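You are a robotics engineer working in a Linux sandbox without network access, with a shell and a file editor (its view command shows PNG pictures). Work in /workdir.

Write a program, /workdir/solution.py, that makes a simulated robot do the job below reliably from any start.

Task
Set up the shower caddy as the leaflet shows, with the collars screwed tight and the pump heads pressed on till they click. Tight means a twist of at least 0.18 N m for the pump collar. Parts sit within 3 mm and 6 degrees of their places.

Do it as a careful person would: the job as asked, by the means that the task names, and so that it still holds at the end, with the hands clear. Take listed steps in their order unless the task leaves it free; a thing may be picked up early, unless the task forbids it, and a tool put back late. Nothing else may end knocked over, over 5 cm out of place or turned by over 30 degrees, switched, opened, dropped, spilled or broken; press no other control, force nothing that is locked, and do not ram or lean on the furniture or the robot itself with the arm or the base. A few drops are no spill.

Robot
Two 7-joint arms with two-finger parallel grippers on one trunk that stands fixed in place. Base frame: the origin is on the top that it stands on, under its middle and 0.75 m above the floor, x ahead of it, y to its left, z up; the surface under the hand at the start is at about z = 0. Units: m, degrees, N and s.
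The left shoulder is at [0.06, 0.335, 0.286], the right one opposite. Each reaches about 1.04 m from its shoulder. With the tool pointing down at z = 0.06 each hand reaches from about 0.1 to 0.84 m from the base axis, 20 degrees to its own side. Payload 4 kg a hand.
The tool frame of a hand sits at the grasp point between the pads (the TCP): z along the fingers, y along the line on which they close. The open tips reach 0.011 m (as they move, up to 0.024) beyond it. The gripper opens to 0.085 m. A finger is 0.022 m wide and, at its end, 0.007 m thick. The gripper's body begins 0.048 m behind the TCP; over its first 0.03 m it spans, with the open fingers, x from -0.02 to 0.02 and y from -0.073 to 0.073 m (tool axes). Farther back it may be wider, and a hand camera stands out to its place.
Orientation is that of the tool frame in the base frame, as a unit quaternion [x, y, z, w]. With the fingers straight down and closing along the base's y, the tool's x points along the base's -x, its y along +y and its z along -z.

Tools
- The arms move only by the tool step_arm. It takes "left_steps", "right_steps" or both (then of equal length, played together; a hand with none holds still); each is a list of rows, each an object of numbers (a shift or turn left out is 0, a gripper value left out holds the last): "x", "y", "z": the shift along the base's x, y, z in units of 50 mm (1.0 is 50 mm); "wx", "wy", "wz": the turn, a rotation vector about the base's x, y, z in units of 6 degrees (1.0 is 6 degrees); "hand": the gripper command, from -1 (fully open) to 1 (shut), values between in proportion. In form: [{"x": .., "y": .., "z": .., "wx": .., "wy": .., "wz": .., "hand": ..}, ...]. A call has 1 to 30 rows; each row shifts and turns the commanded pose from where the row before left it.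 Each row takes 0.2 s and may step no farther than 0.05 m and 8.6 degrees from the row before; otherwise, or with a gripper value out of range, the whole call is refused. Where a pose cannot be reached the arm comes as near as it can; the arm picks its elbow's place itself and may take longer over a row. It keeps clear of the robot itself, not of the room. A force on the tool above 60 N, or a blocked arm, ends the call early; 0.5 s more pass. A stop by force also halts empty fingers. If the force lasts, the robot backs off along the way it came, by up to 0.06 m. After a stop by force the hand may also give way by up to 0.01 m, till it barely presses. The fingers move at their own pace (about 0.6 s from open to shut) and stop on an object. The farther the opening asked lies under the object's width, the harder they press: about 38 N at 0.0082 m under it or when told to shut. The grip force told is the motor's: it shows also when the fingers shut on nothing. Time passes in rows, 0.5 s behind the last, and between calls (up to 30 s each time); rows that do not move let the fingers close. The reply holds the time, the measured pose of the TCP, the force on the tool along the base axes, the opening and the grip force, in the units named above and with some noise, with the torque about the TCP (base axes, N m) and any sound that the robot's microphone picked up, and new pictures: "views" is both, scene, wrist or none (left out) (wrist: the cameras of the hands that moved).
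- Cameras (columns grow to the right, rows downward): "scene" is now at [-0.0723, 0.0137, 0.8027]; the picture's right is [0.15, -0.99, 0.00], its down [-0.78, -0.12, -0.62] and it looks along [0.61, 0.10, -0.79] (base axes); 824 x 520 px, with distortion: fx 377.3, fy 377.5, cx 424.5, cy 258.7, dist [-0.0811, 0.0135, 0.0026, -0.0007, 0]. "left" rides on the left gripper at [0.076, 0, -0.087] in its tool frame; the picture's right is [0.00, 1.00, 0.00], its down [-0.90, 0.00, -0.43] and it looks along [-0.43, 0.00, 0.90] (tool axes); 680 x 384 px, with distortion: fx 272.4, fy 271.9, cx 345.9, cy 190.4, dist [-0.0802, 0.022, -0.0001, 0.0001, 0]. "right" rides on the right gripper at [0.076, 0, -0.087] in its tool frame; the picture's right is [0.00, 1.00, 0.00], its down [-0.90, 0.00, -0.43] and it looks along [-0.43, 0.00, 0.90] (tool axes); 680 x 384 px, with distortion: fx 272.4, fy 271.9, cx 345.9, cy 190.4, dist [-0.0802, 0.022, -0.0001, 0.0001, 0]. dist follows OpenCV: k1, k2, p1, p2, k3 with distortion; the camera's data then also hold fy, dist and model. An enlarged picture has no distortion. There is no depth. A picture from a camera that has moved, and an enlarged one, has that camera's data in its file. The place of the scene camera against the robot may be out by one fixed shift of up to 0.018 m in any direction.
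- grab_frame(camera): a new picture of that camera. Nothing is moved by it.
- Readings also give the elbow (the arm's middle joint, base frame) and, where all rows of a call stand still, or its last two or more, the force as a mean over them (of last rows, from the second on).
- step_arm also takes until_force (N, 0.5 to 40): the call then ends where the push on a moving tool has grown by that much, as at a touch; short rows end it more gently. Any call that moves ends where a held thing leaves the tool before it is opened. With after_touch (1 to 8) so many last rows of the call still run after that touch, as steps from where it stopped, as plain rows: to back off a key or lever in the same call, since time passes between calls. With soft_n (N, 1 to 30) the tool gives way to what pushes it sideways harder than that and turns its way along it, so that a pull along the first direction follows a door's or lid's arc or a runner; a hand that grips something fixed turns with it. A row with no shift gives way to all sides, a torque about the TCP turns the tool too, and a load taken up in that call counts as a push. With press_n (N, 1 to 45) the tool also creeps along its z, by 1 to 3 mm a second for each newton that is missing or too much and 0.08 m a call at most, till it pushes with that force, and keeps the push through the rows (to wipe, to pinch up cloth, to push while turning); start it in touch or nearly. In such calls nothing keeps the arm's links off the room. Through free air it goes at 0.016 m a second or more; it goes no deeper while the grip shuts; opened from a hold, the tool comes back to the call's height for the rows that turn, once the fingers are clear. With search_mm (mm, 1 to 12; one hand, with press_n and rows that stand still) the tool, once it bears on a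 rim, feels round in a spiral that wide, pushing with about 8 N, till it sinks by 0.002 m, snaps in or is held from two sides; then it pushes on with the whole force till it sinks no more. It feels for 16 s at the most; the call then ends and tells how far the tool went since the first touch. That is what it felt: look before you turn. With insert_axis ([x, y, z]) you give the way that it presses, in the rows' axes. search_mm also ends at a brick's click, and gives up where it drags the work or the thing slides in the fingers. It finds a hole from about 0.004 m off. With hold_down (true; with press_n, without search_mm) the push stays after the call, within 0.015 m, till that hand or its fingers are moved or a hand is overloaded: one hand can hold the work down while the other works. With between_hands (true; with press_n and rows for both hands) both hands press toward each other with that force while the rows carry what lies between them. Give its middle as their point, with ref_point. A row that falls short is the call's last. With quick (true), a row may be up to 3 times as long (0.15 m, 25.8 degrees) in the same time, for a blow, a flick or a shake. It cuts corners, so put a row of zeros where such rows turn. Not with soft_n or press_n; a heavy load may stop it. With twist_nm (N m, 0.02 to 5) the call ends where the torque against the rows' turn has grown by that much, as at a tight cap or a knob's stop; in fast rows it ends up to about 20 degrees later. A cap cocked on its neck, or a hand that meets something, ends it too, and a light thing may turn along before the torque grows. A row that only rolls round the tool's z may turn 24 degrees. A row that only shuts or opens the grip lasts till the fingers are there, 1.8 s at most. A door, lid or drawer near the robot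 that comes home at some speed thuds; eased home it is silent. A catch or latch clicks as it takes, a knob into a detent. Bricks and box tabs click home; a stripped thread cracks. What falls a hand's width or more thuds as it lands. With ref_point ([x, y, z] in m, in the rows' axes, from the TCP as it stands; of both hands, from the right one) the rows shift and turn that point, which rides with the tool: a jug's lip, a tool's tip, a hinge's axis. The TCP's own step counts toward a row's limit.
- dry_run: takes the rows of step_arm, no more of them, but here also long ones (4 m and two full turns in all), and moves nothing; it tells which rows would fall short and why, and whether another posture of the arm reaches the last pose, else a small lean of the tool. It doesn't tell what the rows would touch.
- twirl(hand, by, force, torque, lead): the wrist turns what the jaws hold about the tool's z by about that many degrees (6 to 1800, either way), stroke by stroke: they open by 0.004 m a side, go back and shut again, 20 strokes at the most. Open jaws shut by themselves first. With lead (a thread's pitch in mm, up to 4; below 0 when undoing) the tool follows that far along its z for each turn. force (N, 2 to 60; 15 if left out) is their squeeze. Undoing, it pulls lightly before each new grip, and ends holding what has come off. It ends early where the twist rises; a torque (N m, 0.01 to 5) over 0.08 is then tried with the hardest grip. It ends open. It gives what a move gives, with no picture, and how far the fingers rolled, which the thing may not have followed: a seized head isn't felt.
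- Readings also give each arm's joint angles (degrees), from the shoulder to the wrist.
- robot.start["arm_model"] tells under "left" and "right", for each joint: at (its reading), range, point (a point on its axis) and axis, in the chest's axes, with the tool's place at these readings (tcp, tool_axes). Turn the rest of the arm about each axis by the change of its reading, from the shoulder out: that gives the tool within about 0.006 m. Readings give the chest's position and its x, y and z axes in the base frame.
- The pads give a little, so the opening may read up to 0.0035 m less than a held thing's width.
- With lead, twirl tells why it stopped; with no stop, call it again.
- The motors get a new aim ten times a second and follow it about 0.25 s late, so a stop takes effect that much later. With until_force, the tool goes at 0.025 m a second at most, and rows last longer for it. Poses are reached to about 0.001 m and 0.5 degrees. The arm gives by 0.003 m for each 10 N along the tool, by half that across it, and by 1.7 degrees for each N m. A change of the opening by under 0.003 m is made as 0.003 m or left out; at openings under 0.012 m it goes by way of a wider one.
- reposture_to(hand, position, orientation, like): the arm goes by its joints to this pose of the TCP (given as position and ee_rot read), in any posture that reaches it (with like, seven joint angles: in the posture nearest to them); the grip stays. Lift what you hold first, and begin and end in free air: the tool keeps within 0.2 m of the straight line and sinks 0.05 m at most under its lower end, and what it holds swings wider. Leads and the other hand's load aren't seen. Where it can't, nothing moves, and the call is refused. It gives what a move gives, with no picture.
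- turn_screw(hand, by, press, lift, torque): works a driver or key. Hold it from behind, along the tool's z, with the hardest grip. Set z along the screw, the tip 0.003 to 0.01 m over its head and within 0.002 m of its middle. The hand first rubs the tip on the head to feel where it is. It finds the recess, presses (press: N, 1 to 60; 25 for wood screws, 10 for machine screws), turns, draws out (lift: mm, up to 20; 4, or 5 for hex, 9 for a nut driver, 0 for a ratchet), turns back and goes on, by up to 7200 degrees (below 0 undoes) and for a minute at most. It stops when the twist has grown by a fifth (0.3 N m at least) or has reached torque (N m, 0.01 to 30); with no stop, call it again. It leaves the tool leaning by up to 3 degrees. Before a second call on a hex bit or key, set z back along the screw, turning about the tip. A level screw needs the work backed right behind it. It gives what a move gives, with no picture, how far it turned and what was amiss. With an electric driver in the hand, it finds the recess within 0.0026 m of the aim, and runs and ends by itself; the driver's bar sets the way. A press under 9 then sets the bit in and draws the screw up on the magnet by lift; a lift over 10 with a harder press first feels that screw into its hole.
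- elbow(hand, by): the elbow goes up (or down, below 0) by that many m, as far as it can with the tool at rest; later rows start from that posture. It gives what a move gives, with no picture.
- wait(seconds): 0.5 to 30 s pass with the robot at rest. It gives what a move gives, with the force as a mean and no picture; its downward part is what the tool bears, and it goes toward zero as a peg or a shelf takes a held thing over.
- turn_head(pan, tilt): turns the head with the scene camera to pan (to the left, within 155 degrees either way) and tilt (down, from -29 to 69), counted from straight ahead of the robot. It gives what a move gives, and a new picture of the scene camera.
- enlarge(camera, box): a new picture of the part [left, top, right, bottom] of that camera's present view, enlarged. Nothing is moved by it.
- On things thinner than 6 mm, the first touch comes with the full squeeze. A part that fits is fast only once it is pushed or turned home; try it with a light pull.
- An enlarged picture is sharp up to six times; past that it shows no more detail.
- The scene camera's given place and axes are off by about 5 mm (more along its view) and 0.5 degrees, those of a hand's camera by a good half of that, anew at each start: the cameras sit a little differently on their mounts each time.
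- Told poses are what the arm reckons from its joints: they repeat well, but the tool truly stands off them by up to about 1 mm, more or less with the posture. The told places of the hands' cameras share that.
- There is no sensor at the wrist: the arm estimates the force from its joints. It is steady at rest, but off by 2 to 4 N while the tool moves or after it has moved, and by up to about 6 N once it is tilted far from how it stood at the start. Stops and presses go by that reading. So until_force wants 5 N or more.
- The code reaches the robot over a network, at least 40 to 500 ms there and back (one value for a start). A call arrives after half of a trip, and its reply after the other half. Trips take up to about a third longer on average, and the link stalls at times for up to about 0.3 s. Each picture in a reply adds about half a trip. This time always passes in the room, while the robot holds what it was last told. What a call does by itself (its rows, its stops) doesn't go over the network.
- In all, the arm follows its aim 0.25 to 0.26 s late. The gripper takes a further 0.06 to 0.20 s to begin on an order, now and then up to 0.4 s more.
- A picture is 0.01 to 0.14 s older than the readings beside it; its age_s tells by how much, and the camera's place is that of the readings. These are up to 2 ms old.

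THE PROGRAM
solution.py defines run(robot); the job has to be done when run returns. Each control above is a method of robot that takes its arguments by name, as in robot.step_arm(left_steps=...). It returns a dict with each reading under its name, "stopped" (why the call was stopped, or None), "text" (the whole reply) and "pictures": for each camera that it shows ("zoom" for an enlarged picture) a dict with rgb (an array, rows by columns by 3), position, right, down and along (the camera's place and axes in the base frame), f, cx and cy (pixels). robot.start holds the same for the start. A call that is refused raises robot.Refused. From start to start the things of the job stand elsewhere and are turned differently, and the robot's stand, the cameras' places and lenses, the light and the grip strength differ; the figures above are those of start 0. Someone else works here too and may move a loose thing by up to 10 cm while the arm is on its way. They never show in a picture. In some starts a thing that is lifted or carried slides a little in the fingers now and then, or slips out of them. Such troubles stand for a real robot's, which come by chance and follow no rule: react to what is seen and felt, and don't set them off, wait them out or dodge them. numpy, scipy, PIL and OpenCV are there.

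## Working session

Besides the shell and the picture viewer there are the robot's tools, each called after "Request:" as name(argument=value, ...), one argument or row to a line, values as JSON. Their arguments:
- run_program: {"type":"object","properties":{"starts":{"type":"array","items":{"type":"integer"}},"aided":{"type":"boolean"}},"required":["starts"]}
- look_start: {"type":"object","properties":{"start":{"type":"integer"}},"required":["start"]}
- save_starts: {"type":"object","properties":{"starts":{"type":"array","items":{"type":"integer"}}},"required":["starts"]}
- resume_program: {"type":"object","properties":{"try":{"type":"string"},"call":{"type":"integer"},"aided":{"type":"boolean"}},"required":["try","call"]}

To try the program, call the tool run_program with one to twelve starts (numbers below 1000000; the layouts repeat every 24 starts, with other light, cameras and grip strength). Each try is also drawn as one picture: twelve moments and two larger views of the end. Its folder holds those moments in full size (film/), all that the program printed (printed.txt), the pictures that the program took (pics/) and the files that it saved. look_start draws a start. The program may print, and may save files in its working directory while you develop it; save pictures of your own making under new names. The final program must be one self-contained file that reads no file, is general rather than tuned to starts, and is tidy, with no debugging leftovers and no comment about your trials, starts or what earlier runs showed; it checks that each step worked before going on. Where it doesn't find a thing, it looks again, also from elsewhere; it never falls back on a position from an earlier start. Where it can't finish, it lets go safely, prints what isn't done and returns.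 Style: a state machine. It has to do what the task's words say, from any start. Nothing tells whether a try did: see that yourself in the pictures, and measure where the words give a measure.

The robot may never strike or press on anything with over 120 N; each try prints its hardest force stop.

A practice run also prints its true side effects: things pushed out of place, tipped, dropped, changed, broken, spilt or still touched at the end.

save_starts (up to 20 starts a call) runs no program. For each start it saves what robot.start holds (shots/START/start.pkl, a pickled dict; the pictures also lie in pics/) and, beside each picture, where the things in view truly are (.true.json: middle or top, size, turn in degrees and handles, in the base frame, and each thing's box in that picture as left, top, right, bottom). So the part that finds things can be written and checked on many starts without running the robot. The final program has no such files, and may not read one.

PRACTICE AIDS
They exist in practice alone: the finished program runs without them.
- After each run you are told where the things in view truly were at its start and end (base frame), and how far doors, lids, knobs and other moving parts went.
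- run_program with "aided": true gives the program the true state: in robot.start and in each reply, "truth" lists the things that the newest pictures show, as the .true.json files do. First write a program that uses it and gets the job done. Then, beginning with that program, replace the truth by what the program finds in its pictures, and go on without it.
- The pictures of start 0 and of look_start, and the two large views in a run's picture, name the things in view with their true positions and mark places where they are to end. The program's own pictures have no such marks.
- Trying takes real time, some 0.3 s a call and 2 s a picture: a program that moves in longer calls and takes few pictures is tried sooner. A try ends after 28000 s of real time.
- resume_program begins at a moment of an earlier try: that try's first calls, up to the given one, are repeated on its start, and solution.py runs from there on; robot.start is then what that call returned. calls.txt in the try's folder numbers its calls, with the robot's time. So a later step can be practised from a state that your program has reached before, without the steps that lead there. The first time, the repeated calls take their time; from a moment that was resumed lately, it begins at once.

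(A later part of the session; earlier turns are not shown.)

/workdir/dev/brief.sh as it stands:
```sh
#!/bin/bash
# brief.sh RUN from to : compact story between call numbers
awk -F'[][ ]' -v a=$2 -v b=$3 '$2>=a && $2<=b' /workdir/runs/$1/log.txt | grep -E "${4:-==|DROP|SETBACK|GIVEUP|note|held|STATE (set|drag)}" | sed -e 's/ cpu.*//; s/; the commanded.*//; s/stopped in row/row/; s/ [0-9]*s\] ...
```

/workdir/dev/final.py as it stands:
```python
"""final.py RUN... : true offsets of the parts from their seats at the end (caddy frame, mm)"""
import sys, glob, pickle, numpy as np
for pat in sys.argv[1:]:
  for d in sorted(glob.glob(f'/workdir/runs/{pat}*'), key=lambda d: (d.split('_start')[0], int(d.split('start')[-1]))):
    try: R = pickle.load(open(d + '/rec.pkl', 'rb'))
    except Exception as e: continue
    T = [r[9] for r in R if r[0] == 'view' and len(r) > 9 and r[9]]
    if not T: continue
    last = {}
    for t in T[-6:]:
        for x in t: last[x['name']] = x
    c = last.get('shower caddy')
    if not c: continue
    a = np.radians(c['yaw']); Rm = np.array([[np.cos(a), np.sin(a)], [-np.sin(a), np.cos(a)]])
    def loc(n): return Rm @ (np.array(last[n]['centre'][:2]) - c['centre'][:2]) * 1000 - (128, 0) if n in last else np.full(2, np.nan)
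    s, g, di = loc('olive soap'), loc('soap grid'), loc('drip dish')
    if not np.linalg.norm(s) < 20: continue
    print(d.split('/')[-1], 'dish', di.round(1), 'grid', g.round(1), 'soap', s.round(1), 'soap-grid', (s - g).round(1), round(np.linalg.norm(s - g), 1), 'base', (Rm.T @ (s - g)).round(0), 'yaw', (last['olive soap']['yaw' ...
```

Request:
run_program(
  starts=[55,61,87,73,78,83,86],
  aided=true,
)

```text
start 55: the program ran to its end; ended at 1312 s after 513 calls; force stops 0; side effects: none; picture: runs/030_start55/film.png
truly, at the start (base frame, m): shower caddy middle [0.483, -0.065, 0.015], turned -38.0 degrees; refill bottle middle [0.405, -0.37, 0.068], turned 90.0 degrees; pump tube middle [0.4, 0.199, 0.084], turned 88.0 degrees; name plate middle [0.48, -0.295, 0.021], turned 90.0 degrees; refill bottle middle [0.405, -0.295, 0.068], turned 90.0 degrees; pump tube middle [0.403, 0.274, 0.084], turned 88.0 degrees; name plate middle [0.48, -0.445, 0.021], turned 90.0 degrees; refill bottle middle [0.367, -0.467, 0.068], turned 18.0 degrees; pump tube middle [0.406, 0.349, 0.084], turned 88.0 degrees; name plate middle [0.48, -0.37, 0.021], turned 90.0 degrees; drip dish middle [0.556, -0.491, 0.022], turned 76.0 degrees; soap grid middle [0.57, -0.365, 0.02], turned 90.0 degrees; olive soap middle [0.547, -0.277, 0.023], turned -144.0 degrees; hand brush middle [0.611, 0.332, 0.054], turned -141.0 degrees; pump collar middle [0.611, 0.22, 0.019], turned -32.0 degrees; pump head middle [0.536, 0.194, 0.032], turned 88.0 degrees
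truly, at the end (base frame, m): shower caddy middle [0.483, -0.065, 0.015], turned -38.0 degrees; refill bottle middle [0.392, 0.026, 0.064], turned -128.0 degrees; pump tube middle [0.392, 0.026, 0.086], turned 82.0 degrees; name plate middle [0.36, -0.013, 0.035], turned 142.0 degrees; refill bottle middle [0.451, -0.02, 0.064], turned 52.0 degrees; pump tube middle [0.451, -0.019, 0.086], turned 66.0 degrees; name plate middle [0.419, -0.06, 0.035], turned -38.0 degrees; refill bottle middle [0.51, -0.066, 0.064], turned -37.0 degrees; pump tube middle [0.51, -0.067, 0.086], turned 61.0 degrees; name plate middle [0.478, -0.107, 0.035], turned -38.0 degrees; drip dish middle [0.584, -0.143, 0.033], turned 142.0 degrees; soap grid middle [0.583, -0.143, 0.045], turned 142.0 degrees; olive soap middle [0.584, -0.143, 0.063], turned -38.0 degrees; hand brush middle [0.55, -0.098, 0.052], turned 142.0 degrees; pump collar middle [0.392, 0.026, 0.115], turned -11.0 degrees; pump head middle [0.385, 0.018, 0.155], turned -38.0 degrees
the caddy is set up

start 61: the program ran to its end; ended at 1827 s after 721 calls; force stops 0; side effects: none; picture: runs/030_start61/film.png
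truly, at the start (base frame, m): shower caddy middle [0.49, -0.151, 0.015], turned 2.0 degrees; refill bottle middle [0.4, -0.358, 0.068], turned 88.0 degrees; pump tube middle [0.439, 0.192, 0.084], turned 97.0 degrees; name plate middle [0.478, -0.286, 0.021], turned 88.0 degrees; refill bottle middle [0.393, -0.281, 0.068], turned -17.0 degrees; pump tube middle [0.431, 0.266, 0.084], turned 97.0 degrees; name plate middle [0.472, -0.436, 0.021], turned 88.0 degrees; refill bottle middle [0.397, -0.433, 0.068], turned 88.0 degrees; pump tube middle [0.422, 0.34, 0.084], turned 97.0 degrees; name plate middle [0.475, -0.361, 0.021], turned 88.0 degrees; drip dish middle [0.56, -0.491, 0.021], turned -164.0 degrees; soap grid middle [0.565, -0.36, 0.02], turned 88.0 degrees; olive soap middle [0.644, -0.262, 0.021], turned -65.0 degrees; hand brush middle [0.501, 0.283, 0.054], turned -68.0 degrees; pump collar middle [0.505, 0.219, 0.019], turned -151.0 degrees; pump head middle [0.574, 0.208, 0.032], turned 97.0 degrees
truly, at the end (base frame, m): shower caddy middle [0.49, -0.151, 0.015], turned 2.0 degrees; refill bottle middle [0.362, -0.141, 0.064], turned -177.0 degrees; pump tube middle [0.362, -0.141, 0.086], turned 79.0 degrees; name plate middle [0.364, -0.192, 0.035], turned 2.0 degrees; refill bottle middle [0.437, -0.138, 0.064], turned 3.0 degrees; pump tube middle [0.437, -0.138, 0.086], turned 77.0 degrees; name plate middle [0.439, -0.189, 0.035], turned 2.0 degrees; refill bottle middle [0.511, -0.135, 0.064], turned 93.0 degrees; pump tube middle [0.512, -0.135, 0.086], turned 47.0 degrees; name plate middle [0.514, -0.186, 0.035], turned 2.0 degrees; drip dish middle [0.619, -0.145, 0.033], turned 2.0 degrees; soap grid middle [0.618, -0.145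, 0.045], turned -178.0 degrees; olive soap middle [0.618, -0.145, 0.063], turned 2.0 degrees; hand brush middle [0.563, -0.133, 0.052], turned 2.0 degrees; pump collar middle [0.511, -0.135, 0.115], turned 143.0 degrees; pump head middle [0.512, -0.145, 0.155], turned 2.0 degrees
collar: the fingers met something on the way
collar: it is not where it was
collar: the fingers met something on the way
collar: the fingers met something on the way
collar: the fingers met something on the way
collar: the fingers met something on the way
collar: the fingers met something on the way
the caddy is set up

start 87: the program ran to its end; ended at 1394 s after 546 calls; force stops 0; side effects: none; picture: runs/030_start87/film.png
truly, at the start (base frame, m): shower caddy middle [0.581, -0.08, 0.015], turned 58.0 degrees; refill bottle middle [0.688, -0.356, 0.068], turned -79.0 degrees; pump tube middle [0.29, 0.071, 0.084], turned 135.0 degrees; name plate middle [0.689, -0.223, 0.021], turned 135.0 degrees; refill bottle middle [0.597, -0.27, 0.068], turned -46.0 degrees; pump tube middle [0.237, 0.124, 0.084], turned 135.0 degrees; name plate middle [0.795, -0.329, 0.021], turned 135.0 degrees; refill bottle middle [0.842, -0.436, 0.025], turned -87.0 degrees; pump tube middle [0.184, 0.177, 0.084], turned 135.0 degrees; name plate middle [0.742, -0.276, 0.021], turned 135.0 degrees; drip dish middle [0.926, -0.252, 0.023], turned 52.0 degrees; soap grid middle [0.841, -0.162, 0.02], turned 179.0 degrees; olive soap middle [0.745, -0.101, 0.021], turned 113.0 degrees; hand brush middle [0.205, 0.044, 0.044], turned 34.0 degrees; pump collar middle [0.44, 0.243, 0.019], turned -30.0 degrees; pump head middle [0.386, 0.166, 0.032], turned 135.0 degrees
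truly, at the end (base frame, m): shower caddy middle [0.581, -0.08, 0.015], turned 58.0 degrees; refill bottle middle [0.501, -0.181, 0.064], turned -31.0 degrees; pump tube middle [0.5, -0.181, 0.086], turned 135.0 degrees; name plate middle [0.543, -0.208, 0.035], turned -122.0 degrees; refill bottle middle [0.541, -0.117, 0.064], turned -32.0 degrees; pump tube middle [0.541, -0.117, 0.086], turned 132.0 degrees; name plate middle [0.583, -0.145, 0.035], turned -122.0 degrees; refill bottle middle [0.579, -0.053, 0.064], turned 149.0 degrees; pump tube middle [0.579, -0.053, 0.086], turned 152.0 degrees; name plate middle [0.623, -0.081, 0.035], turned -122.0 degrees; drip dish middle [0.648, 0.028, 0.033], turned 58.0 degrees; soap grid middle [0.648, 0.028, 0.045], turned -122.0 degrees; olive soap middle [0.648, 0.027, 0.063], turned 58.0 degrees; hand brush middle [0.606, -0.01, 0.052], turned 57.0 degrees; pump collar middle [0.501, -0.181, 0.115], turned -80.0 degrees; pump head middle [0.509, -0.186, 0.155], turned 60.0 degrees
orange bottle: it is not where it was
grid: the right arm was stopped: stopped in row 4 (right hand): the held thing left the tool; the commanded pose is now the measured one
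soap: it is off the middle
the caddy is set up

start 73: the program ran to its end; ended at 1232 s after 553 calls; force stops 0; side effects: none; picture: runs/030_start73/film.png
truly, at the start (base frame, m): shower caddy middle [0.487, 0.008, 0.015], turned -175.0 degrees; refill bottle middle [0.405, -0.37, 0.068], turned 90.0 degrees; pump tube middle [0.396, 0.202, 0.084], turned 90.0 degrees; name plate middle [0.48, -0.295, 0.021], turned 90.0 degrees; refill bottle middle [0.371, -0.282, 0.068], turned -25.0 degrees; pump tube middle [0.396, 0.277, 0.084], turned 90.0 degrees; name plate middle [0.48, -0.445, 0.021], turned 90.0 degrees; refill bottle middle [0.337, -0.467, 0.062], turned 12.0 degrees; pump tube middle [0.396, 0.352, 0.084], turned 90.0 degrees; name plate middle [0.48, -0.37, 0.021], turned 90.0 degrees; drip dish middle [0.599, -0.473, 0.023], turned -116.0 degrees; soap grid middle [0.57, -0.365, 0.02], turned 90.0 degrees; olive soap middle [0.609, -0.26, 0.023], turned 144.0 degrees; hand brush middle [0.61, 0.239, 0.054], turned 139.0 degrees; pump collar middle [0.626, 0.389, 0.015], turned -157.0 degrees; pump head middle [0.531, 0.202, 0.032], turned 90.0 degrees
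truly, at the end (base frame, m): shower caddy middle [0.487, 0.008, 0.015], turned -175.0 degrees; refill bottle middle [0.616, 0.003, 0.064], turned 96.0 degrees; pump tube middle [0.616, 0.004, 0.086], turned 66.0 degrees; name plate middle [0.611, 0.055, 0.035], turned 5.0 degrees; refill bottle middle [0.541, -0.003, 0.064], turned 5.0 degrees; pump tube middle [0.541, -0.003, 0.086], turned 64.0 degrees; name plate middle [0.537, 0.048, 0.035], turned -175.0 degrees; refill bottle middle [0.466, -0.009, 0.064], turned 6.0 degrees; pump tube middle [0.467, -0.009, 0.086], turned 52.0 degrees; name plate middle [0.462, 0.042, 0.035], turned -175.0 degrees; drip dish middle [0.36, -0.003, 0.033], turned 5.0 degrees; soap grid middle [0.36, -0.004, 0.045], turned -175.0 degrees; olive soap middle [0.36, -0.003, 0.063], turned -175.0 degrees; hand brush middle [0.415, -0.014, 0.052], turned 5.0 degrees; pump collar middle [0.616, 0.003, 0.115], turned 151.0 degrees; pump head middle [0.466, 0.001, 0.155], turned -175.0 degrees
collar: the left arm was stopped: stopped in row 3 (left hand): the held thing left the tool; the commanded pose is now the measured one
orange plate: the right arm was stopped: stopped in row 4 (right hand): the held thing left the tool; the commanded pose is now the measured one
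orange plate: the fingers missed it
the caddy is set up

start 78: the program ran to its end; ended at 1414 s after 529 calls; force stops 0; side effects: none; picture: runs/030_start78/film.png
truly, at the start (base frame, m): shower caddy middle [0.49, -0.066, 0.015], turned 131.0 degrees; refill bottle middle [0.68, -0.335, 0.068], turned 135.0 degrees; pump tube middle [0.267, 0.06, 0.084], turned 130.0 degrees; name plate middle [0.68, -0.229, 0.021], turned 135.0 degrees; refill bottle middle [0.627, -0.281, 0.068], turned 135.0 degrees; pump tube middle [0.219, 0.118, 0.084], turned 130.0 degrees; name plate middle [0.786, -0.335, 0.021], turned 135.0 degrees; refill bottle middle [0.733, -0.388, 0.068], turned 135.0 degrees; pump tube middle [0.17, 0.175, 0.084], turned 130.0 degrees; name plate middle [0.733, -0.282, 0.021], turned 135.0 degrees; drip dish middle [0.85, -0.272, 0.023], turned 135.0 degrees; soap grid middle [0.793, -0.215, 0.02], turned 135.0 degrees; olive soap middle [0.739, -0.105, 0.021], turned -138.0 degrees; hand brush middle [0.368, 0.243, 0.054], turned 130.0 degrees; pump collar middle [0.341, 0.087, 0.019], turned 16.0 degrees; pump head middle [0.371, 0.147, 0.032], turned 130.0 degrees
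truly, at the end (base frame, m): shower caddy middle [0.486, -0.069, 0.015], turned 131.0 degrees; refill bottle middle [0.56, -0.175, 0.064], turned -138.0 degrees; pump tube middle [0.56, -0.176, 0.086], turned 90.0 degrees; name plate middle [0.598, -0.142, 0.035], turned -49.0 degrees; refill bottle middle [0.51, -0.119, 0.064], turned 41.0 degrees; pump tube middle [0.51, -0.119, 0.086], turned 84.0 degrees; name plate middle [0.548, -0.086, 0.035], turned -49.0 degrees; refill bottle middle [0.461, -0.062, 0.064], turned 131.0 degrees; pump tube middle [0.461, -0.063, 0.086], turned 27.0 degrees; name plate middle [0.498, -0.029, 0.035], turned -49.0 degrees; drip dish middle [0.401, 0.027, 0.033], turned -49.0 degrees; soap grid middle [0.401, 0.027, 0.045], turned 130.0 degrees; olive soap middle [0.402, 0.027, 0.063], turned -49.0 degrees; hand brush middle [0.427, -0.024, 0.052], turned 133.0 degrees; pump collar middle [0.56, -0.175, 0.115], turned -39.0 degrees; pump head middle [0.568, -0.169, 0.155], turned 131.0 degrees
the caddy is set up

start 83: the program ran to its end; ended at 1309 s after 508 calls; force stops 0; side effects: none; picture: runs/030_start83/film.png
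truly, at the start (base frame, m): shower caddy middle [0.512, -0.026, 0.015], turned 137.0 degrees; refill bottle middle [0.373, -0.367, 0.068], turned 60.0 degrees; pump tube middle [0.405, 0.195, 0.084], turned 90.0 degrees; name plate middle [0.48, -0.295, 0.021], turned 90.0 degrees; refill bottle middle [0.384, -0.278, 0.068], turned -102.0 degrees; pump tube middle [0.405, 0.27, 0.084], turned 90.0 degrees; name plate middle [0.48, -0.445, 0.021], turned 90.0 degrees; refill bottle middle [0.339, -0.443, 0.061], turned -85.0 degrees; pump tube middle [0.405, 0.345, 0.084], turned 90.0 degrees; name plate middle [0.48, -0.37, 0.021], turned 90.0 degrees; drip dish middle [0.565, -0.471, 0.023], turned -31.0 degrees; soap grid middle [0.57, -0.365, 0.02], turned 90.0 degrees; olive soap middle [0.609, -0.267, 0.023], turned -20.0 degrees; hand brush middle [0.486, 0.35, 0.054], turned 112.0 degrees; pump collar middle [0.461, 0.183, 0.019], turned 71.0 degrees; pump head middle [0.54, 0.195, 0.032], turned 90.0 degrees
truly, at the end (base frame, m): shower caddy middle [0.512, -0.026, 0.015], turned 137.0 degrees; refill bottle middle [0.595, -0.125, 0.064], turned 138.0 degrees; pump tube middle [0.595, -0.125, 0.086], turned 49.0 degrees; name plate middle [0.63, -0.087, 0.035], turned 137.0 degrees; refill bottle middle [0.54, -0.074, 0.064], turned -133.0 degrees; pump tube middle [0.54, -0.073, 0.086], turned 62.0 degrees; name plate middle [0.576, -0.036, 0.035], turned 137.0 degrees; refill bottle middle [0.486, -0.022, 0.064], turned 47.0 degrees; pump tube middle [0.485, -0.022, 0.086], turned 47.0 degrees; name plate middle [0.521, 0.015, 0.035], turned 137.0 degrees; drip dish middle [0.419, 0.061, 0.033], turned -43.0 degrees; soap grid middle [0.419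, 0.062, 0.045], turned 137.0 degrees; olive soap middle [0.419, 0.062, 0.063], turned -43.0 degrees; hand brush middle [0.448, 0.013, 0.052], turned -42.0 degrees; pump collar middle [0.54, -0.074, 0.115], turned -63.0 degrees; pump head middle [0.603, -0.117, 0.155], turned 137.0 degrees
the caddy is set up

start 86: the program ran to its end; ended at 1144 s after 484 calls; force stops 0; side effects: none; picture: runs/030_start86/film.png
truly, at the start (base frame, m): shower caddy middle [0.519, -0.041, 0.015], turned -73.0 degrees; refill bottle middle [0.689, -0.329, 0.068], turned 135.0 degrees; pump tube middle [0.295, 0.073, 0.084], turned 135.0 degrees; name plate middle [0.689, -0.223, 0.021], turned 135.0 degrees; refill bottle middle [0.545, -0.305, 0.055], turned 131.0 degrees; pump tube middle [0.242, 0.126, 0.084], turned 135.0 degrees; name plate middle [0.795, -0.329, 0.021], turned 135.0 degrees; refill bottle middle [0.702, -0.436, 0.06], turned -135.0 degrees; pump tube middle [0.189, 0.179, 0.084], turned 135.0 degrees; name plate middle [0.742, -0.276, 0.021], turned 135.0 degrees; drip dish middle [0.896, -0.261, 0.023], turned -89.0 degrees; soap grid middle [0.803, -0.209, 0.02], turned 135.0 degrees; olive soap middle [0.718, -0.166, 0.023], turned 111.0 degrees; hand brush middle [0.3, 0.17, 0.054], turned -101.0 degrees; pump collar middle [0.464, 0.227, 0.019], turned -83.0 degrees; pump head middle [0.391, 0.17, 0.032], turned 135.0 degrees
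truly, at the end (base frame, m): shower caddy middle [0.519, -0.041, 0.015], turned -73.0 degrees; refill bottle middle [0.496, 0.086, 0.064], turned -162.0 degrees; pump tube middle [0.495, 0.086, 0.086], turned 123.0 degrees; name plate middle [0.447, 0.071, 0.035], turned 107.0 degrees; refill bottle middle [0.518, 0.014, 0.064], turned 17.0 degrees; pump tube middle [0.517, 0.014, 0.086], turned 106.0 degrees; name plate middle [0.469, -0.001, 0.035], turned 107.0 degrees; refill bottle middle [0.54, -0.058, 0.064], turned -72.0 degrees; pump tube middle [0.54, -0.058, 0.086], turned 67.0 degrees; name plate middle [0.491, -0.073, 0.035], turned 107.0 degrees; drip dish middle [0.557, -0.164, 0.033], turned -73.0 degrees; soap grid middle [0.557, -0.164, 0.045], turned 107.0 degrees; olive soap middle [0.558, -0.164, 0.063], turned 107.0 degrees; hand brush middle [0.554, -0.106, 0.052], turned 109.0 degrees; pump collar middle [0.496, 0.086, 0.115], turned -100.0 degrees; pump head middle [0.485, 0.083, 0.155], turned -72.0 degrees
purple plate: there is no way to move it
the caddy is set up
```

```bash
cd /workdir; export OMP_NUM_THREADS=1 OPENBLAS_NUM_THREADS=1; python3 dev/final.py 030; grep -n SETBACK runs/030_start61/log.txt | cut -c1-100; dev/brief.sh 030_start61 130 235 "collar|SETBACK|feel|FORCE" 230 | head -50
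```

```text
030_start55 dish [-0.4  0.7] grid [-1.2  0.1] soap [-0.4  0.7] soap-grid [0.8 0.6] 1.0 base [ 1. -0.] yaw 0.0
030_start61 dish [1.1 1.5] grid [0.1 1.5] soap [0.1 1.5] soap-grid [0. 0.] 0.0 base [0. 0.] yaw 0.0
030_start73 dish [-0.5 -0.1] grid [-0.4  0.9] soap [-0.5 -0.1] soap-grid [-0.1 -1. ] 1.0 base [-0.  1.] yaw 0.0
030_start78 dish [0.2 1.2] grid [0.2 1.2] soap [-0.4  0.4] soap-grid [-0.7 -0.8] 1.0 base [1. 0.] yaw 0.0
030_start83 dish [-0.7 -0.2] grid [ 0.  -0.9] soap [ 0.  -0.9] soap-grid [0. 0.] 0.0 base [0. 0.] yaw 0.0
030_start86 dish [0.7 0.4] grid [0.7 0.4] soap [1.  1.3] soap-grid [0.3 1. ] 1.0 base [ 1. -0.] yaw 0.0
030_start87 dish [-0.9  0.4] grid [-0.9  0.4] soap [-1.8 -0.1] soap-grid [-0.8 -0.5] 1.0 base [-0. -1.] yaw 0.0
135:[176 420s] SETBACK collar in grasp : the fingers met something on the way
139:[179 426s] SETBACK collar in approach : it is not where it was
213:[280 642s] SETBACK collar in grasp : the fingers met something on the way
285:[365 923s] SETBACK collar in grasp : the fingers met something on the way
296:[376 943s] SETBACK collar in grasp : the fingers met something on the way
307:[387 965s] SETBACK collar in grasp : the fingers met something on the way
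338:[413 1017s] SETBACK collar in grasp : the fingers met something on the way
[137] feel met=False tool [428.8,263.9,143.0] y51.5 t173.0 part F[-0.3,-0.2,2.2]
[145] feel met=False tool [436.4,-137.5,250.2] y31.9 t173.4 part [436.9,-137.0,222.1] y-13.0 t0.3 F[-2.5,1.5,1.7]
[146] step_arm right {'until_force': 6} row 26 (right hand): FORCE F [-1.7,0.5,2.8] w 0.014
[146] feel met=True tool [436.5,-137.4,147.1] y32.2 t173.2 part [437.1,-136.9,119.0] y-12.8 t0.1 F[-1.7,0.5,2.8]
[155] feel met=False tool [421.5,340.5,143.9] y7.2 t179.5 part F[-0.8,-1.2,1.7]
[163] feel met=False tool [512.0,-135.3,249.5] y-42.9 t179.7 part [512.0,-135.5,221.0] y-42.9 t0.4 F[0.4,-1.3,0.9]
[164] feel met=False tool [512.7,-134.9,147.1] y-42.5 t179.5 part [512.5,-135.1,118.6] y-42.5 t0.1 F[-0.4,0.2,3.5]
[168] == collar left cost 1.0 lean 7 w 34 from [504.0,219.8,10.0] y129.9 t0.0
[173] sight collar #[172,173] d[1.4,-0.2,-0.1] r[0.0,-0.1,-0.0] p0.70 (0.70:1.2/0.00:0.0) c0.31 TRUE[-0.3,0.4,-0.2] t0 y-151.0
[174] step_arm left {'until_force': 8} row 4 (left hand): FORCE F [0.1,-0.6,3.0] w 0.0504
[174] feel met=True tool [511.8,220.6,68.7] y9.9 t173.4 part F[0.1,-0.6,3.0]
[176] SETBACK collar in grasp : the fingers met something on the way
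[176] == collar left cost 1.2 lean 7 w 34 from [485.6,348.5,10.0] y162.7 t0.0
[179] sight collar #[178,179] d[-1.1,4.6,-0.0] r[-0.1,-0.1,-0.0] p0.33 (0.33:1.5/0.00:0.0) c-0.09 UNFIT
[179] SETBACK collar in approach : it is not where it was
[183] sight collar #[181,182,183] d[-0.9,0.1,-0.7] r[-0.2,0.5,-0.1] p0.66 (0.00:0.0/0.66:1.2/0.00:0.0) c0.82
[235] note collar [363.0,-688.3,9.7] y-99.9 t48.9 p0.38 c0.50 s1.24
```

View /workdir/runs/030_start61/film.png

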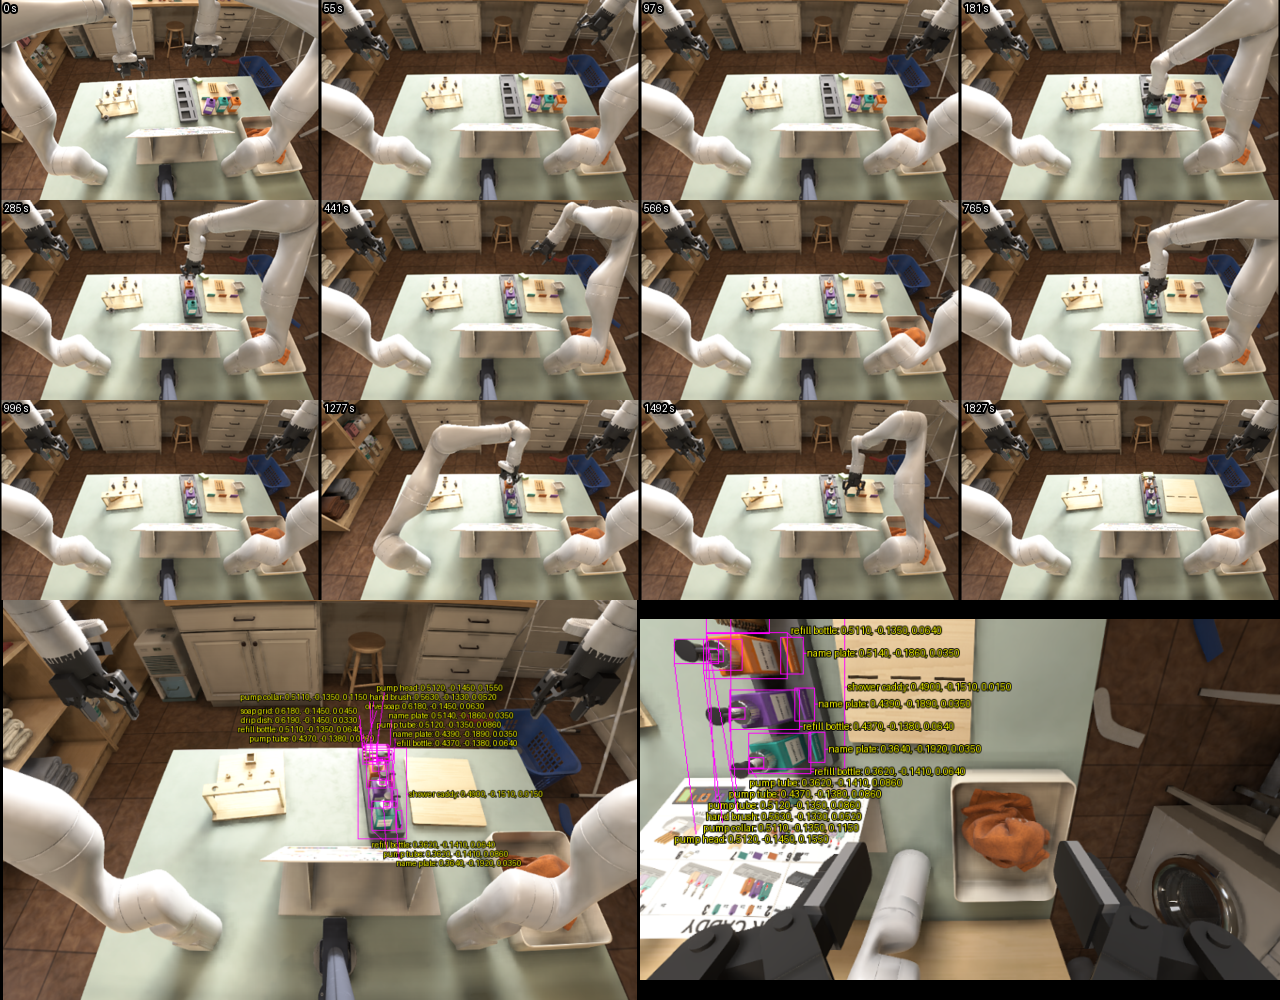

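```bash
cd /workdir && dev/brief.sh 030_start61 236 440 "collar|SETBACK|feel|FORCE" 200 | head -70; cat src/e_robot.py
```

```text
[240] note collar [367.5,-693.0,15.2] y-32.0 t55.2 p0.23 c-0.16 s0.14
[244] note collar [358.0,-736.7,22.0] y-122.2 t113.8 p0.28 c0.69 s1.23
[253] note collar [356.1,-716.0,17.0] y8.6 t88.5 p0.32 c0.28 s0.66
[258] note collar [271.3,-631.6,81.6] y21.0 t15.2 p0.16 c0.94 s1.49
[261] note collar [265.1,-637.2,85.3] y-114.2 t29.1 p0.17 c0.94 s1.40
[264] note collar [493.7,355.4,10.0] y-8.3 t0.0 p0.67 c0.89 s1.71
[269] note collar [493.6,354.7,10.0] y-117.6 t0.0 p0.65 c0.83 s2.72
[269] SOUGHT collar True 107s
[273] == collar left cost 1.3 lean 7 w 34 from [493.6,354.7,10.0] y-117.6 t0.0
[277] sight collar #[276,277] d[0.8,-0.5,-0.1] r[0.0,-0.1,0.0] p0.73 (0.73:1.2/0.00:0.0) c0.75
[278] step_arm left {'until_force': 8} row 10 (left hand): FORCE F [0.2,0.5,3.4] w 0.0504
[278] feel met=True tool [498.2,355.1,51.4] y2.5 t172.8 part F[0.2,0.5,3.4]
[280] SETBACK collar in grasp : the fingers met something on the way
[284] sight collar #[282,283,284] d[-1.2,0.1,-0.8] r[-0.1,0.9,-0.0] p0.66 (0.00:0.0/0.66:1.2/0.00:0.0) c0.85
[324] note collar [493.9,354.4,10.0] y-20.6 t0.0 p0.59 c0.89 s2.90
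[324] SOUGHT collar True 14s
[328] == collar right cost 1.0 lean 7 w 34 from [376.5,337.1,7.6] y68.4 t28.3
[332] sight collar #[331,332] d[-1.2,-0.2,-0.1] r[0.2,1.4,0.5] p0.72 (0.68:1.5/0.75:0.5) c0.88
[333] feel met=False tool [365.6,336.6,30.0] y21.2 t159.6 part F[-2.9,-0.4,2.1]
[339] held collar #[338,339] firm p0.69 loose p0.72 [-0.5,0.1,0.6] [-1.5,-1.0,-0.3] firm (0.68:1.1/0.66:0.7)
[340] feel met=False tool [363.5,-139.9,182.8] y32.0 t173.0 part [361.5,-140.8,157.9] y77.0 t0.1 F[-3.7,1.2,1.7]
[341] step_arm right {'until_force': 6} row 14 (right hand): FORCE F [-2.5,0.6,0.2] w 0.034
[341] feel met=True tool [363.8,-139.9,143.9] y32.0 t173.0 part [361.8,-140.8,119.0] y77.0 t0.1 F[-2.5,0.6,0.2]
[347] sight collar #[346,347] d[-1.1,-0.9,-0.7] r[-0.1,0.2,-0.0] p0.68 (0.69:1.2/0.62:0.9) c-0.11
[349] feel met=False tool [362.0,-140.7,137.3] y32.2 t179.8 part F[-2.3,1.3,1.9]
[357] sight collar #[356,357] d[-0.5,-0.2,-0.1] r[-1.6,1.4,-0.0] p0.70 (0.68:1.3/0.68:0.9) c-0.12
[357] == collar left cost 1.2 lean 7 w 34 from [493.9,354.4,10.0] y-20.6 t0.0
[362] sight collar #[361,362] d[0.8,0.1,-0.1] r[0.0,-0.1,-0.0] p0.73 (0.73:1.2/0.00:0.0) c0.62
[363] step_arm left {'until_force': 8} row 10 (left hand): FORCE F [-1.4,0.5,4.2] w 0.0504
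[363] feel met=True tool [497.8,355.5,46.5] y9.5 t173.1 part F[-1.4,0.5,4.2]
[365] SETBACK collar in grasp : the fingers met something on the way
[370] note collar [494.2,354.9,10.0] y93.2 t0.0 p0.60 c0.94 s2.48
[370] SOUGHT collar True 9s
[370] == collar left cost 1.0 lean 7 w 34 from [494.2,354.9,10.0] y93.2 t0.0
[373] sight collar #[372,373] d[0.5,-0.5,-0.0] r[-0.1,-0.1,-0.0] p0.73 (0.73:1.2/0.00:0.0) c0.77
[374] step_arm left {'until_force': 8} row 10 (left hand): FORCE F [0.2,1.2,1.3] w 0.0504
[374] feel met=True tool [499.3,354.8,49.2] y3.1 t173.0 part F[0.2,1.2,1.3]
[376] SETBACK collar in grasp : the fingers met something on the way
[381] note collar [494.2,354.5,10.0] y35.4 t0.0 p0.65 c0.94 s2.49
[381] SOUGHT collar True 10s
[381] == collar left cost 1.2 lean 13 w 34 from [494.2,354.5,10.0] y35.4 t0.0
[384] sight collar #[383,384] d[0.9,0.2,-0.1] r[0.1,-0.1,-0.0] p0.72 (0.72:1.2/0.00:0.0) c0.65
[385] step_arm left {'until_force': 8} row 12 (left hand): FORCE F [-1.0,0.8,3.3] w 0.0504
[385] feel met=True tool [500.5,355.2,42.8] y5.5 t167.1 part F[-1.0,0.8,3.3]
[387] SETBACK collar in grasp : the fingers met something on the way
[391] sight collar #[389,390,391] d[0.1,-0.1,-1.2] r[0.6,1.4,0.0] p0.72 (0.71:1.3/0.00:0.0/0.70:1.3) c-0.33
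[402] note collar [494.1,354.3,10.0] y-1.6 t0.0 p0.65 c0.91 s2.47
[402] SOUGHT collar True 13s
[406] == collar left cost 1.6 lean 7 w 34 from [494.1,354.3,10.0] y-1.6 t0.0
[410] sight collar #[409,410] d[0.7,0.0,-0.1] r[-0.0,-0.2,0.0] p0.70 (0.70:1.2/0.00:0.0) c0.81
[411] step_arm left {'until_force': 8} row 11 (left hand): FORCE F [-1.0,2.0,0.9] w 0.0504
[411] feel met=True tool [497.3,354.3,44.8] y-1.5 t173.0 part F[-1.0,2.0,0.9]
[413] SETBACK collar in grasp : the fingers met something on the way
[419] note collar [494.2,354.2,10.0] y-158.5 t0.0 p0.62 c0.84 s2.25
[419] SOUGHT collar True 11s
[419] == collar left cost 1.4 lean 7 w 34 from [494.2,354.2,10.0] y-158.5 t0.0
[422] sight collar #[421,422] d[0.5,0.2,-0.1] r[-0.0,-0.1,-0.0] p0.70 (0.70:1.2/0.00:0.0) c0.65
[423] feel met=False tool [496.0,355.9,34.2] y6.2 t173.0 part F[-0.4,1.0,2.2]
[430] held collar #[429,430] firm p0.72 loose p0.73 [-0.7,0.0,0.8] [-0.1,-0.7,-0.2] firm (0.69:1.1/0.70:0.8)
[431] feel met=False tool [438.5,-139.5,182.8] y-58.1 t172.7 part [437.2,-137.3,157.5] y136.9 t0.3 F[-1.5,1.2,2.0]
[432] feel met=False tool [438.7,-139.5,139.4] y-57.6 t173.2 part [437.4,-137.6,114.1] y137.4 t0.3 F[-1.9,1.9,4.9]
[436] sight collar #[435,436] d[0.2,0.0,-1.3] r[0.3,0.2,0.0] p0.72 (0.73:1.4/0.67:1.1) c0.04
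[438] feel met=False tool [436.2,-138.1,137.2] y-58.0 t179.9 part F[-1.0,0.9,0.8]


# ---------------------------------------------------------- driving the robot

DOWN = np.diag([1.0, -1.0, -1.0])  # fingers down, hand camera on the side away from the robot


class Setback(Exception):
    """A step did not work; the state machine looks again and tries anew."""


class Mishap(Setback):
    """Something fell, was bumped or was moved, so things may no longer be where they were."""


def rod(start, end, radius):
    along = unit(end - start)
    across = unit(np.cross(along, (0.3, 0.5, 0.1)))
    pose = frame((start + end) / 2, np.c_[across, np.cross(along, across), along])
    return Solids(pose, (radius, radius, norm(end - start) / 2 + 0.7 * radius), [True])


def hand_command(opening):
    return float(np.clip(1 - 2 * opening / OPEN, -1, 1))


class Arm:
    """One arm with its gripper and hand camera, and its latest readings."""

    def __init__(self, name, robot):
        self.name, self.robot = name, robot
        self.load = None  # the thing in the fingers
        self.hold = None  # its pose in the tool frame
        self.held_width = 0.0  # the opening when it was taken
        self.heard = ""  # the sounds during its calls
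        self.read(robot.start)
        self.kinematics = Kinematics(name, robot.start, self.tool)
        self.home = frame((0.40, 0.46 * self.kinematics.side, 0.41), DOWN)
        self.camera = Camera()
        self.lens = View(robot.start["pictures"][name], self.camera)
        self.told_mount = inverse(self.tool) @ self.lens.told

    def read(self, reply):
        value = {key[len(self.name) + 1:]: np.array(v) for key, v in reply.items() if key.startswith(self.name + "_")}
        self.tool = frame(value["position"], Rotation.from_quat(value["ee_rot"]).as_matrix())
        self.width = float(np.clip(value["width"], 0, OPEN))
        self.force, self.moment = value["ft_force"], value["moment"]
        self.joints, self.elbow = value["joint angles"], value["elbow"]

    @property
    def opening(self):
        return round(self.width, 3)

    @property
    def parked(self):
        return self.error(self.home) < 0.02

    @property
    def has_load(self):
        return self.width > max(self.held_width - 0.008, 0.5 * self.held_width)

    def check_load(self):
        if not self.has_load:
            raise Mishap("it has slipped out of the fingers")

    @property
    def mount(self):
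        return self.told_mount @ self.camera.mount

    def solids_at(self, tool, elbow=None):
        elbow = self.kinematics.elbows(tool) if elbow is None else elbow
        return (hand_shape(self.opening).solids.moved(tool) + rod(self.kinematics.shoulder, elbow, 0.06)
                + rod(elbow, self.kinematics.wrist(tool), 0.055))

    @property
    def solids(self):
        return self.solids_at(self.tool, self.elbow)

    def call(self, control, **arguments):
        reply = getattr(self.robot, control)(**arguments)
        self.read(reply)
        self.heard += " ".join(line for line in reply["text"].splitlines() if line.startswith("heard"))
        if self.load:
            self.load.pose = self.tool @ self.hold
        return reply

    def step(self, rows, **options):
        """Play rows, in as many calls as it takes, till one is stopped."""
        for first in range(0, len(rows), 30):
            reply = self.call("step_arm", **{self.name + "_steps": rows[first:first + 30]}, **options)
            if reply["stopped"]:
                break
        return reply

    def follow(self, poses, opening=None, settle=1):
        """Move through free air; anything that stops the move is a mishap."""
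        rows = as_rows(self.tool, poses) + [{} for _ in range(settle)]
        if opening is not None:
            rows[0]["hand"] = hand_command(opening)
        reply = self.step(rows)
        if reply["stopped"]:
            raise Mishap(f"the {self.name} arm was stopped: {reply['stopped']}")

    def straight(self, goal, stride=0.03, **options):
        self.follow(paced(self.tool, goal, stride=stride), **options)

    def error(self, goal):
        """How far the tool is off a pose, counting a degree as two millimetres."""
        twist = difference(goal, self.tool)
        return norm(twist[:3]) + 2 * MM * np.degrees(norm(twist[3:]))

    def feel(self, goal, axis, force=6):
        """Line up with a pose along an axis and go there slowly. True if something was met on the way."""
        length = max((goal - self.tool)[:3, 3] @ axis, MM)
        left = np.r_[np.arange(0, min(length, 0.03), 0.003), np.arange(0.03, length, 0.005)][::-1]
        poses = shifted(goal, -left[:, None] * axis)
        reply = self.step(as_rows(self.tool, [*paced(self.tool, poses[0], stride=0.01), *poses[1:]]), until_force=force)
        return bool(reply["stopped"])

    def push_down(self, force, seconds, slant=0.13, **options):
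        """Push with the aim slanted toward the shoulder, since the arm gives way outward as well as upward."""
        axis = unit(slant * unit((self.kinematics.shoulder - self.tool[:3, 3]) * (1, 1, 0)) - Z)
        self.step([{} for _ in range(round(seconds / 0.2))], press_n=force, insert_axis=axis.tolist(), **options)

    def ease(self, slant=0.18):
        """Take back a push; till then the arm aims deeper than it stands."""
        self.push_down(2, 1.8, slant)

    def grip(self, opening):
        self.step([{"hand": hand_command(opening)}, {}])

    def raise_elbow(self, slack):
        sunk = self.kinematics.elbows(self.tool)[2] - self.elbow[2]
        if sunk > slack:
            self.call("elbow", hand=self.name, by=float(sunk))

    def reposture(self, goal):
        """Go by the joints, into the posture that the plans count on."""
        self.call("reposture_to", hand=self.name, position=goal[:3, 3].tolist(),
                  orientation=Rotation.from_matrix(goal[:3, :3]).as_quat().tolist(),
                  like=self.kinematics.solve(goal)[0].tolist())


class Rig:
    """Both arms and the head."""

    def __init__(self, robot):
        self.robot = robot
        self.arms = [Arm(name, robot) for name in ("left", "right")]
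        self.scene, self.lens = Camera(slop=0.8 * MM, play=12 * MM), None
        self.feet = sum((rod(arm.kinematics.shoulder * (1, 1, 0), arm.kinematics.shoulder, 0.065) for arm in self.arms),
                        rod(np.zeros(3), 0.25 * Z, 0.065))
        self.body = self.feet + rod(np.zeros(3), 0.75 * Z, 0.065)

    def other(self, arm):
        return self.arms[arm is self.arms[0]]

    @property
    def solids(self):
        return (self.arms[0].solids + self.arms[1].solids + self.feet).grown(MM)

    def overview(self):
        self.lens = View(self.robot.turn_head(pan=0, tilt=56)["pictures"]["scene"], self.scene, self.solids)
        return self.lens

    def enlarged(self, name, lens, points):
        picture = self.robot.enlarge(camera=name, box=lens.box_round(points))["pictures"]["zoom"]
        return View(picture, lens.camera, self.solids)

    def glance(self, points):
        """The scene camera's picture of some points."""
        return self.enlarged("scene", self.lens, points)

    def shoot(self, arm, points):
        """A hand camera's picture of some points."""
        arm.lens.told = arm.tool @ arm.told_mount
        return self.enlarged(arm.name, arm.lens, points)

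    def stereo(self, arm, points):
        return [self.shoot(arm, points), self.glance(points)]


def dome(middle, radius):
    """Points on the upper half of a sphere."""
    directions = np.array(list(itertools.product((-1, 0, 1), (-1, 0, 1), (0, 1))), float)
    return middle + radius * unit(directions)
```

```bash
cd /workdir && export OMP_NUM_THREADS=1 OPENBLAS_NUM_THREADS=1 && grep -n "def hand_shape" -B3 -A32 src/b_models.py; dev/brief.sh 030_start61 0 999 "brush" 200 | head -12; grep -E "^ *(174|278|363|374|385|411|423)[ .:]" runs/030_start61/calls.txt | cut -c1-250; python3 dev/replay.py 030_start61 172 361 409 421
```

```text
126-
127-
128-@functools.lru_cache(maxsize=None)
129:def hand_shape(opening):
130-    """Gripper, camera and wrist in the tool frame; the first two solids are the pads."""
131-    half, tip = opening / MM / 2, tip_reach(opening) / MM
132-    shape = Shape()
133-
134-    def block(x, y, z):
135-        low, high = np.sort([x, y, z]).T
136-        shape.box(high - low, (low + high) / 2, drawn=False)
137-
138-    def link(start, end, width):
139-        way = np.r_[0, np.subtract(end, start)]
140-        shape.box((width, 14, norm(way) + 12), np.r_[0, start] + way / 2,
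141-                  axes=np.c_[X, np.cross(unit(way), X), unit(way)], drawn=False)
142-
143-    for s in (-1, 1):
144-        block((-11, 11), (s * half, s * (half + 6.7)), (tip - PAD_LENGTH, tip))
145-    for s in (-1, 1):
146-        block((-8, 8), (s * (half + 6.7), s * (half + 13)), (tip - 46, tip - 6.5))
147-        block((-14, 14), (s * (half + 1), s * (half + 26)), (tip - 55, tip - 42))
148-    for s in (-1, 1):
149-        link((s * (half + 25.5), tip - 51), (s * (54 + 0.22 * half), -68 - 0.013 * half ** 2), 28)
150-        link((s * (half + 7), tip - 46), (s * 12.7, -86), 39)
151-    block((-20, 20), (-25, 25), (-78, -48))
152-    block((-30, 30), (-45, 45), (-100, -76))
153-    block((-52, -36), (-20, 20), (-118, -85))
154-    shape.cylinder(77, -150, -86, drawn=False)
155-    block((62, 97), (-22, 22), (-116, -84))
156-    block((36, 66), (-10, 10), (-126, -100))
157-    block((30, 82), (-46, 46), (-185, -132))
158-    return shape.cylinder(86, -260, -150, drawn=False)
159-
160-
161-def surface_points(solids, steps):
[40] note brush [413.0,-440.6,12.0] y-5.9 t0.0 p0.39 c-0.33 s0.25
[671] note brush [440.8,358.4,20.8] y0.9 t90.0 p0.67 c0.50 s1.01 TRUE[0.1,-1.3,0.2] t90 y142.0
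[676] note brush [491.2,286.0,20.8] y26.8 t90.0 p0.61 c0.43 s1.97 TRUE[0.1,-1.0,0.2] t90 y142.0
[676] SOUGHT brush True 15s
[676] == brush right cost 3.0 lean 42 w 32 THEN left cost 3.0 lean 0 w 32 from [491.2,286.0,20.8] y26.8 t90.0
[681] sight brush #[680,681] d[-0.7,-0.3,0.2] r[-0.0,0.3,-0.1] p0.57 (0.51:1.3/0.63:1.1) c0.37 TRUE[0.7,-0.8,-0.1] t90 y142.0
[693] held brush #[692,693] firm p0.62 loose p0.67 [1.3,-0.9,-1.4] [0.3,-1.0,1.5] firm (0.70:0.9/0.54:1.2) TRUE[0.2,-1.1,0.0] t45 y-82.0
[696] sight brush #[695,696] d[0.9,-0.3,0.3] r[-0.2,0.4,0.1] p0.64 (0.66:1.1/0.61:1.2) c0.43 TRUE[-0.9,-0.9,-0.2] t45 y-82.0
[706] held brush #[705,706] firm p0.70 loose p0.71 [0.9,-0.0,0.3] [-0.3,0.9,1.3] firm (0.69:1.1/0.68:0.4) TRUE[0.7,-0.2,0.3] t0 y2.0
[712] sight brush #[711,712] d[0.8,-0.2,0.2] r[0.1,-0.6,-0.9] p0.74 (0.71:1.0/0.77:0.4) c-0.06 TRUE[-0.8,-0.1,-0.2] t0 y2.0
[720] sight brush #[714,716,720] d[0.8,-0.4,-0.1] r[-0.2,-0.2,-0.0] p0.54 (0.55:1.2/0.47:0.3/0.51:1.2) c0.15 TRUE[-0.3,0.0,0.1] t0 y2.0
174 417.2 s step_arm
278 639.1 s step_arm
363 919.2 s step_arm
374 939.8 s step_arm
385 961.3 s step_arm
411 1013.8 s step_arm
423 1037.1 s step_arm
ok
```

View /workdir/scratch/o.png

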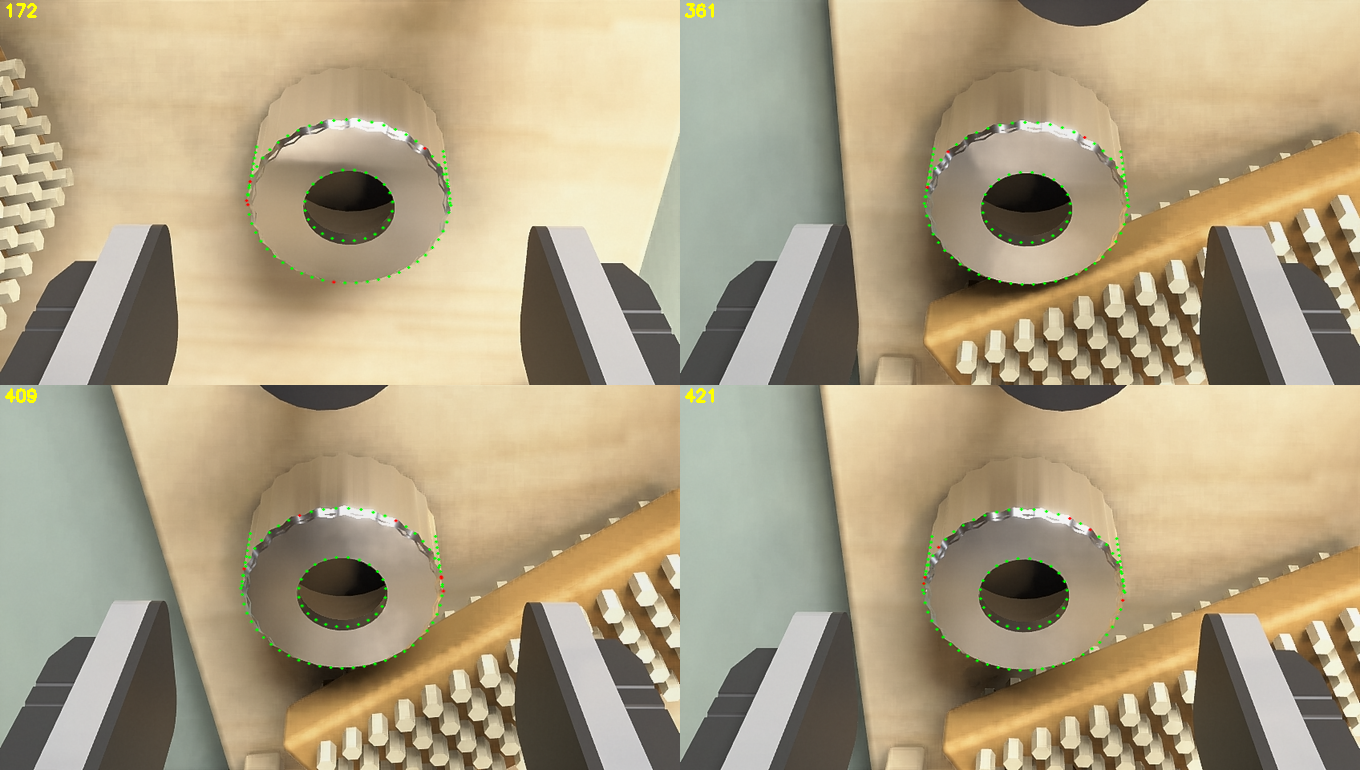

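```bash
cd /workdir && for r in runs/02[349]* runs/030*; do echo -n "$(basename $r): "; awk '/==/{exit} /note/{print}' $r/log.txt | sed -E 's/.*note ([a-z ]+) .*p(0\.[0-9]+) c(-?[0-9.]+).*/\1:\2:\3/' | awk -F: '$2<0.43 || $3<-0.2 || ($3<=0 && $2<0.53) {printf "%s | ", $0}'; echo; done; dev/brief.sh 030_start86 0 999 "purple plate" 200
```

```text
023_start24: 
023_start25: 
023_start28: grid:0.26:-0.18 | 
023_start29: teal bottle:0.40:0.51 | orange bottle:0.26:-0.09 | grid:0.42:0.76 | 
023_start38: 
023_start45: 
023_start47: dish:0.25:0.51 | grid:0.25:-0.08 | 
024_start50: 
024_start51: 
024_start52: 
024_start53: 
024_start56: 
024_start60: 
024_start71: 
029_start55: 
029_start58: 
029_start61: 
029_start63: dish:0.28:0.33 | 
029_start65: 
029_start66: 
029_start72: 
030_start55: 
030_start61: brush:0.39:-0.33 | 
030_start73: 
030_start78: 
030_start83: 
030_start86: 
030_start87: 
[344] SETBACK purple plate in plan : there is no way to move it
[345] note purple plate [794.7,-330.0,4.0] y134.9 t0.0 p0.00 c0.00 s-0.03
[351] note purple plate [799.9,-332.0,-0.5] y134.9 t0.5 p0.77 c0.39 s1.11 TRUE[-3.9,2.9,4.5] t0 y135.0
[356] note purple plate [795.9,-330.4,3.5] y135.1 t0.2 p0.74 c0.60 s2.08 TRUE[0.2,1.4,0.5] t0 y135.0
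[356] SOUGHT purple plate True 65s
[356] == purple plate right cost 2.4 lean 33 w 50 from [795.9,-330.4,3.5] y135.1 t0.2
[359] sight purple plate #[358,359] d[-1.3,0.2,0.0] r[0.2,-0.0,-0.5] p0.74 (0.74:0.8/0.63:0.5) c0.34 TRUE[1.5,1.3,0.5] t0 y135.0
[368] held purple plate #[367,368] firm p0.76 loose p0.81 [-6.6,-0.6,3.0] [1.2,-7.6,0.7] firm (0.76:1.1/0.00:0.0) TRUE[-0.5,1.4,-3.7] t1 y107.0
[374] sight purple plate #[373,374] d[-0.0,0.1,0.1] r[-0.4,-0.2,-0.3] p0.76 (0.76:0.8/0.00:0.0) c0.61 TRUE[-0.2,1.2,-0.1] t0 y107.0
[483] sight purple plate #[477,479,483] d[0.7,0.3,-0.5] r[0.5,-0.6,0.2] p0.63 (0.61:1.2/0.57:1.2/0.65:1.2) c0.29 TRUE[0.0,0.1,0.5] t0 y107.0
```

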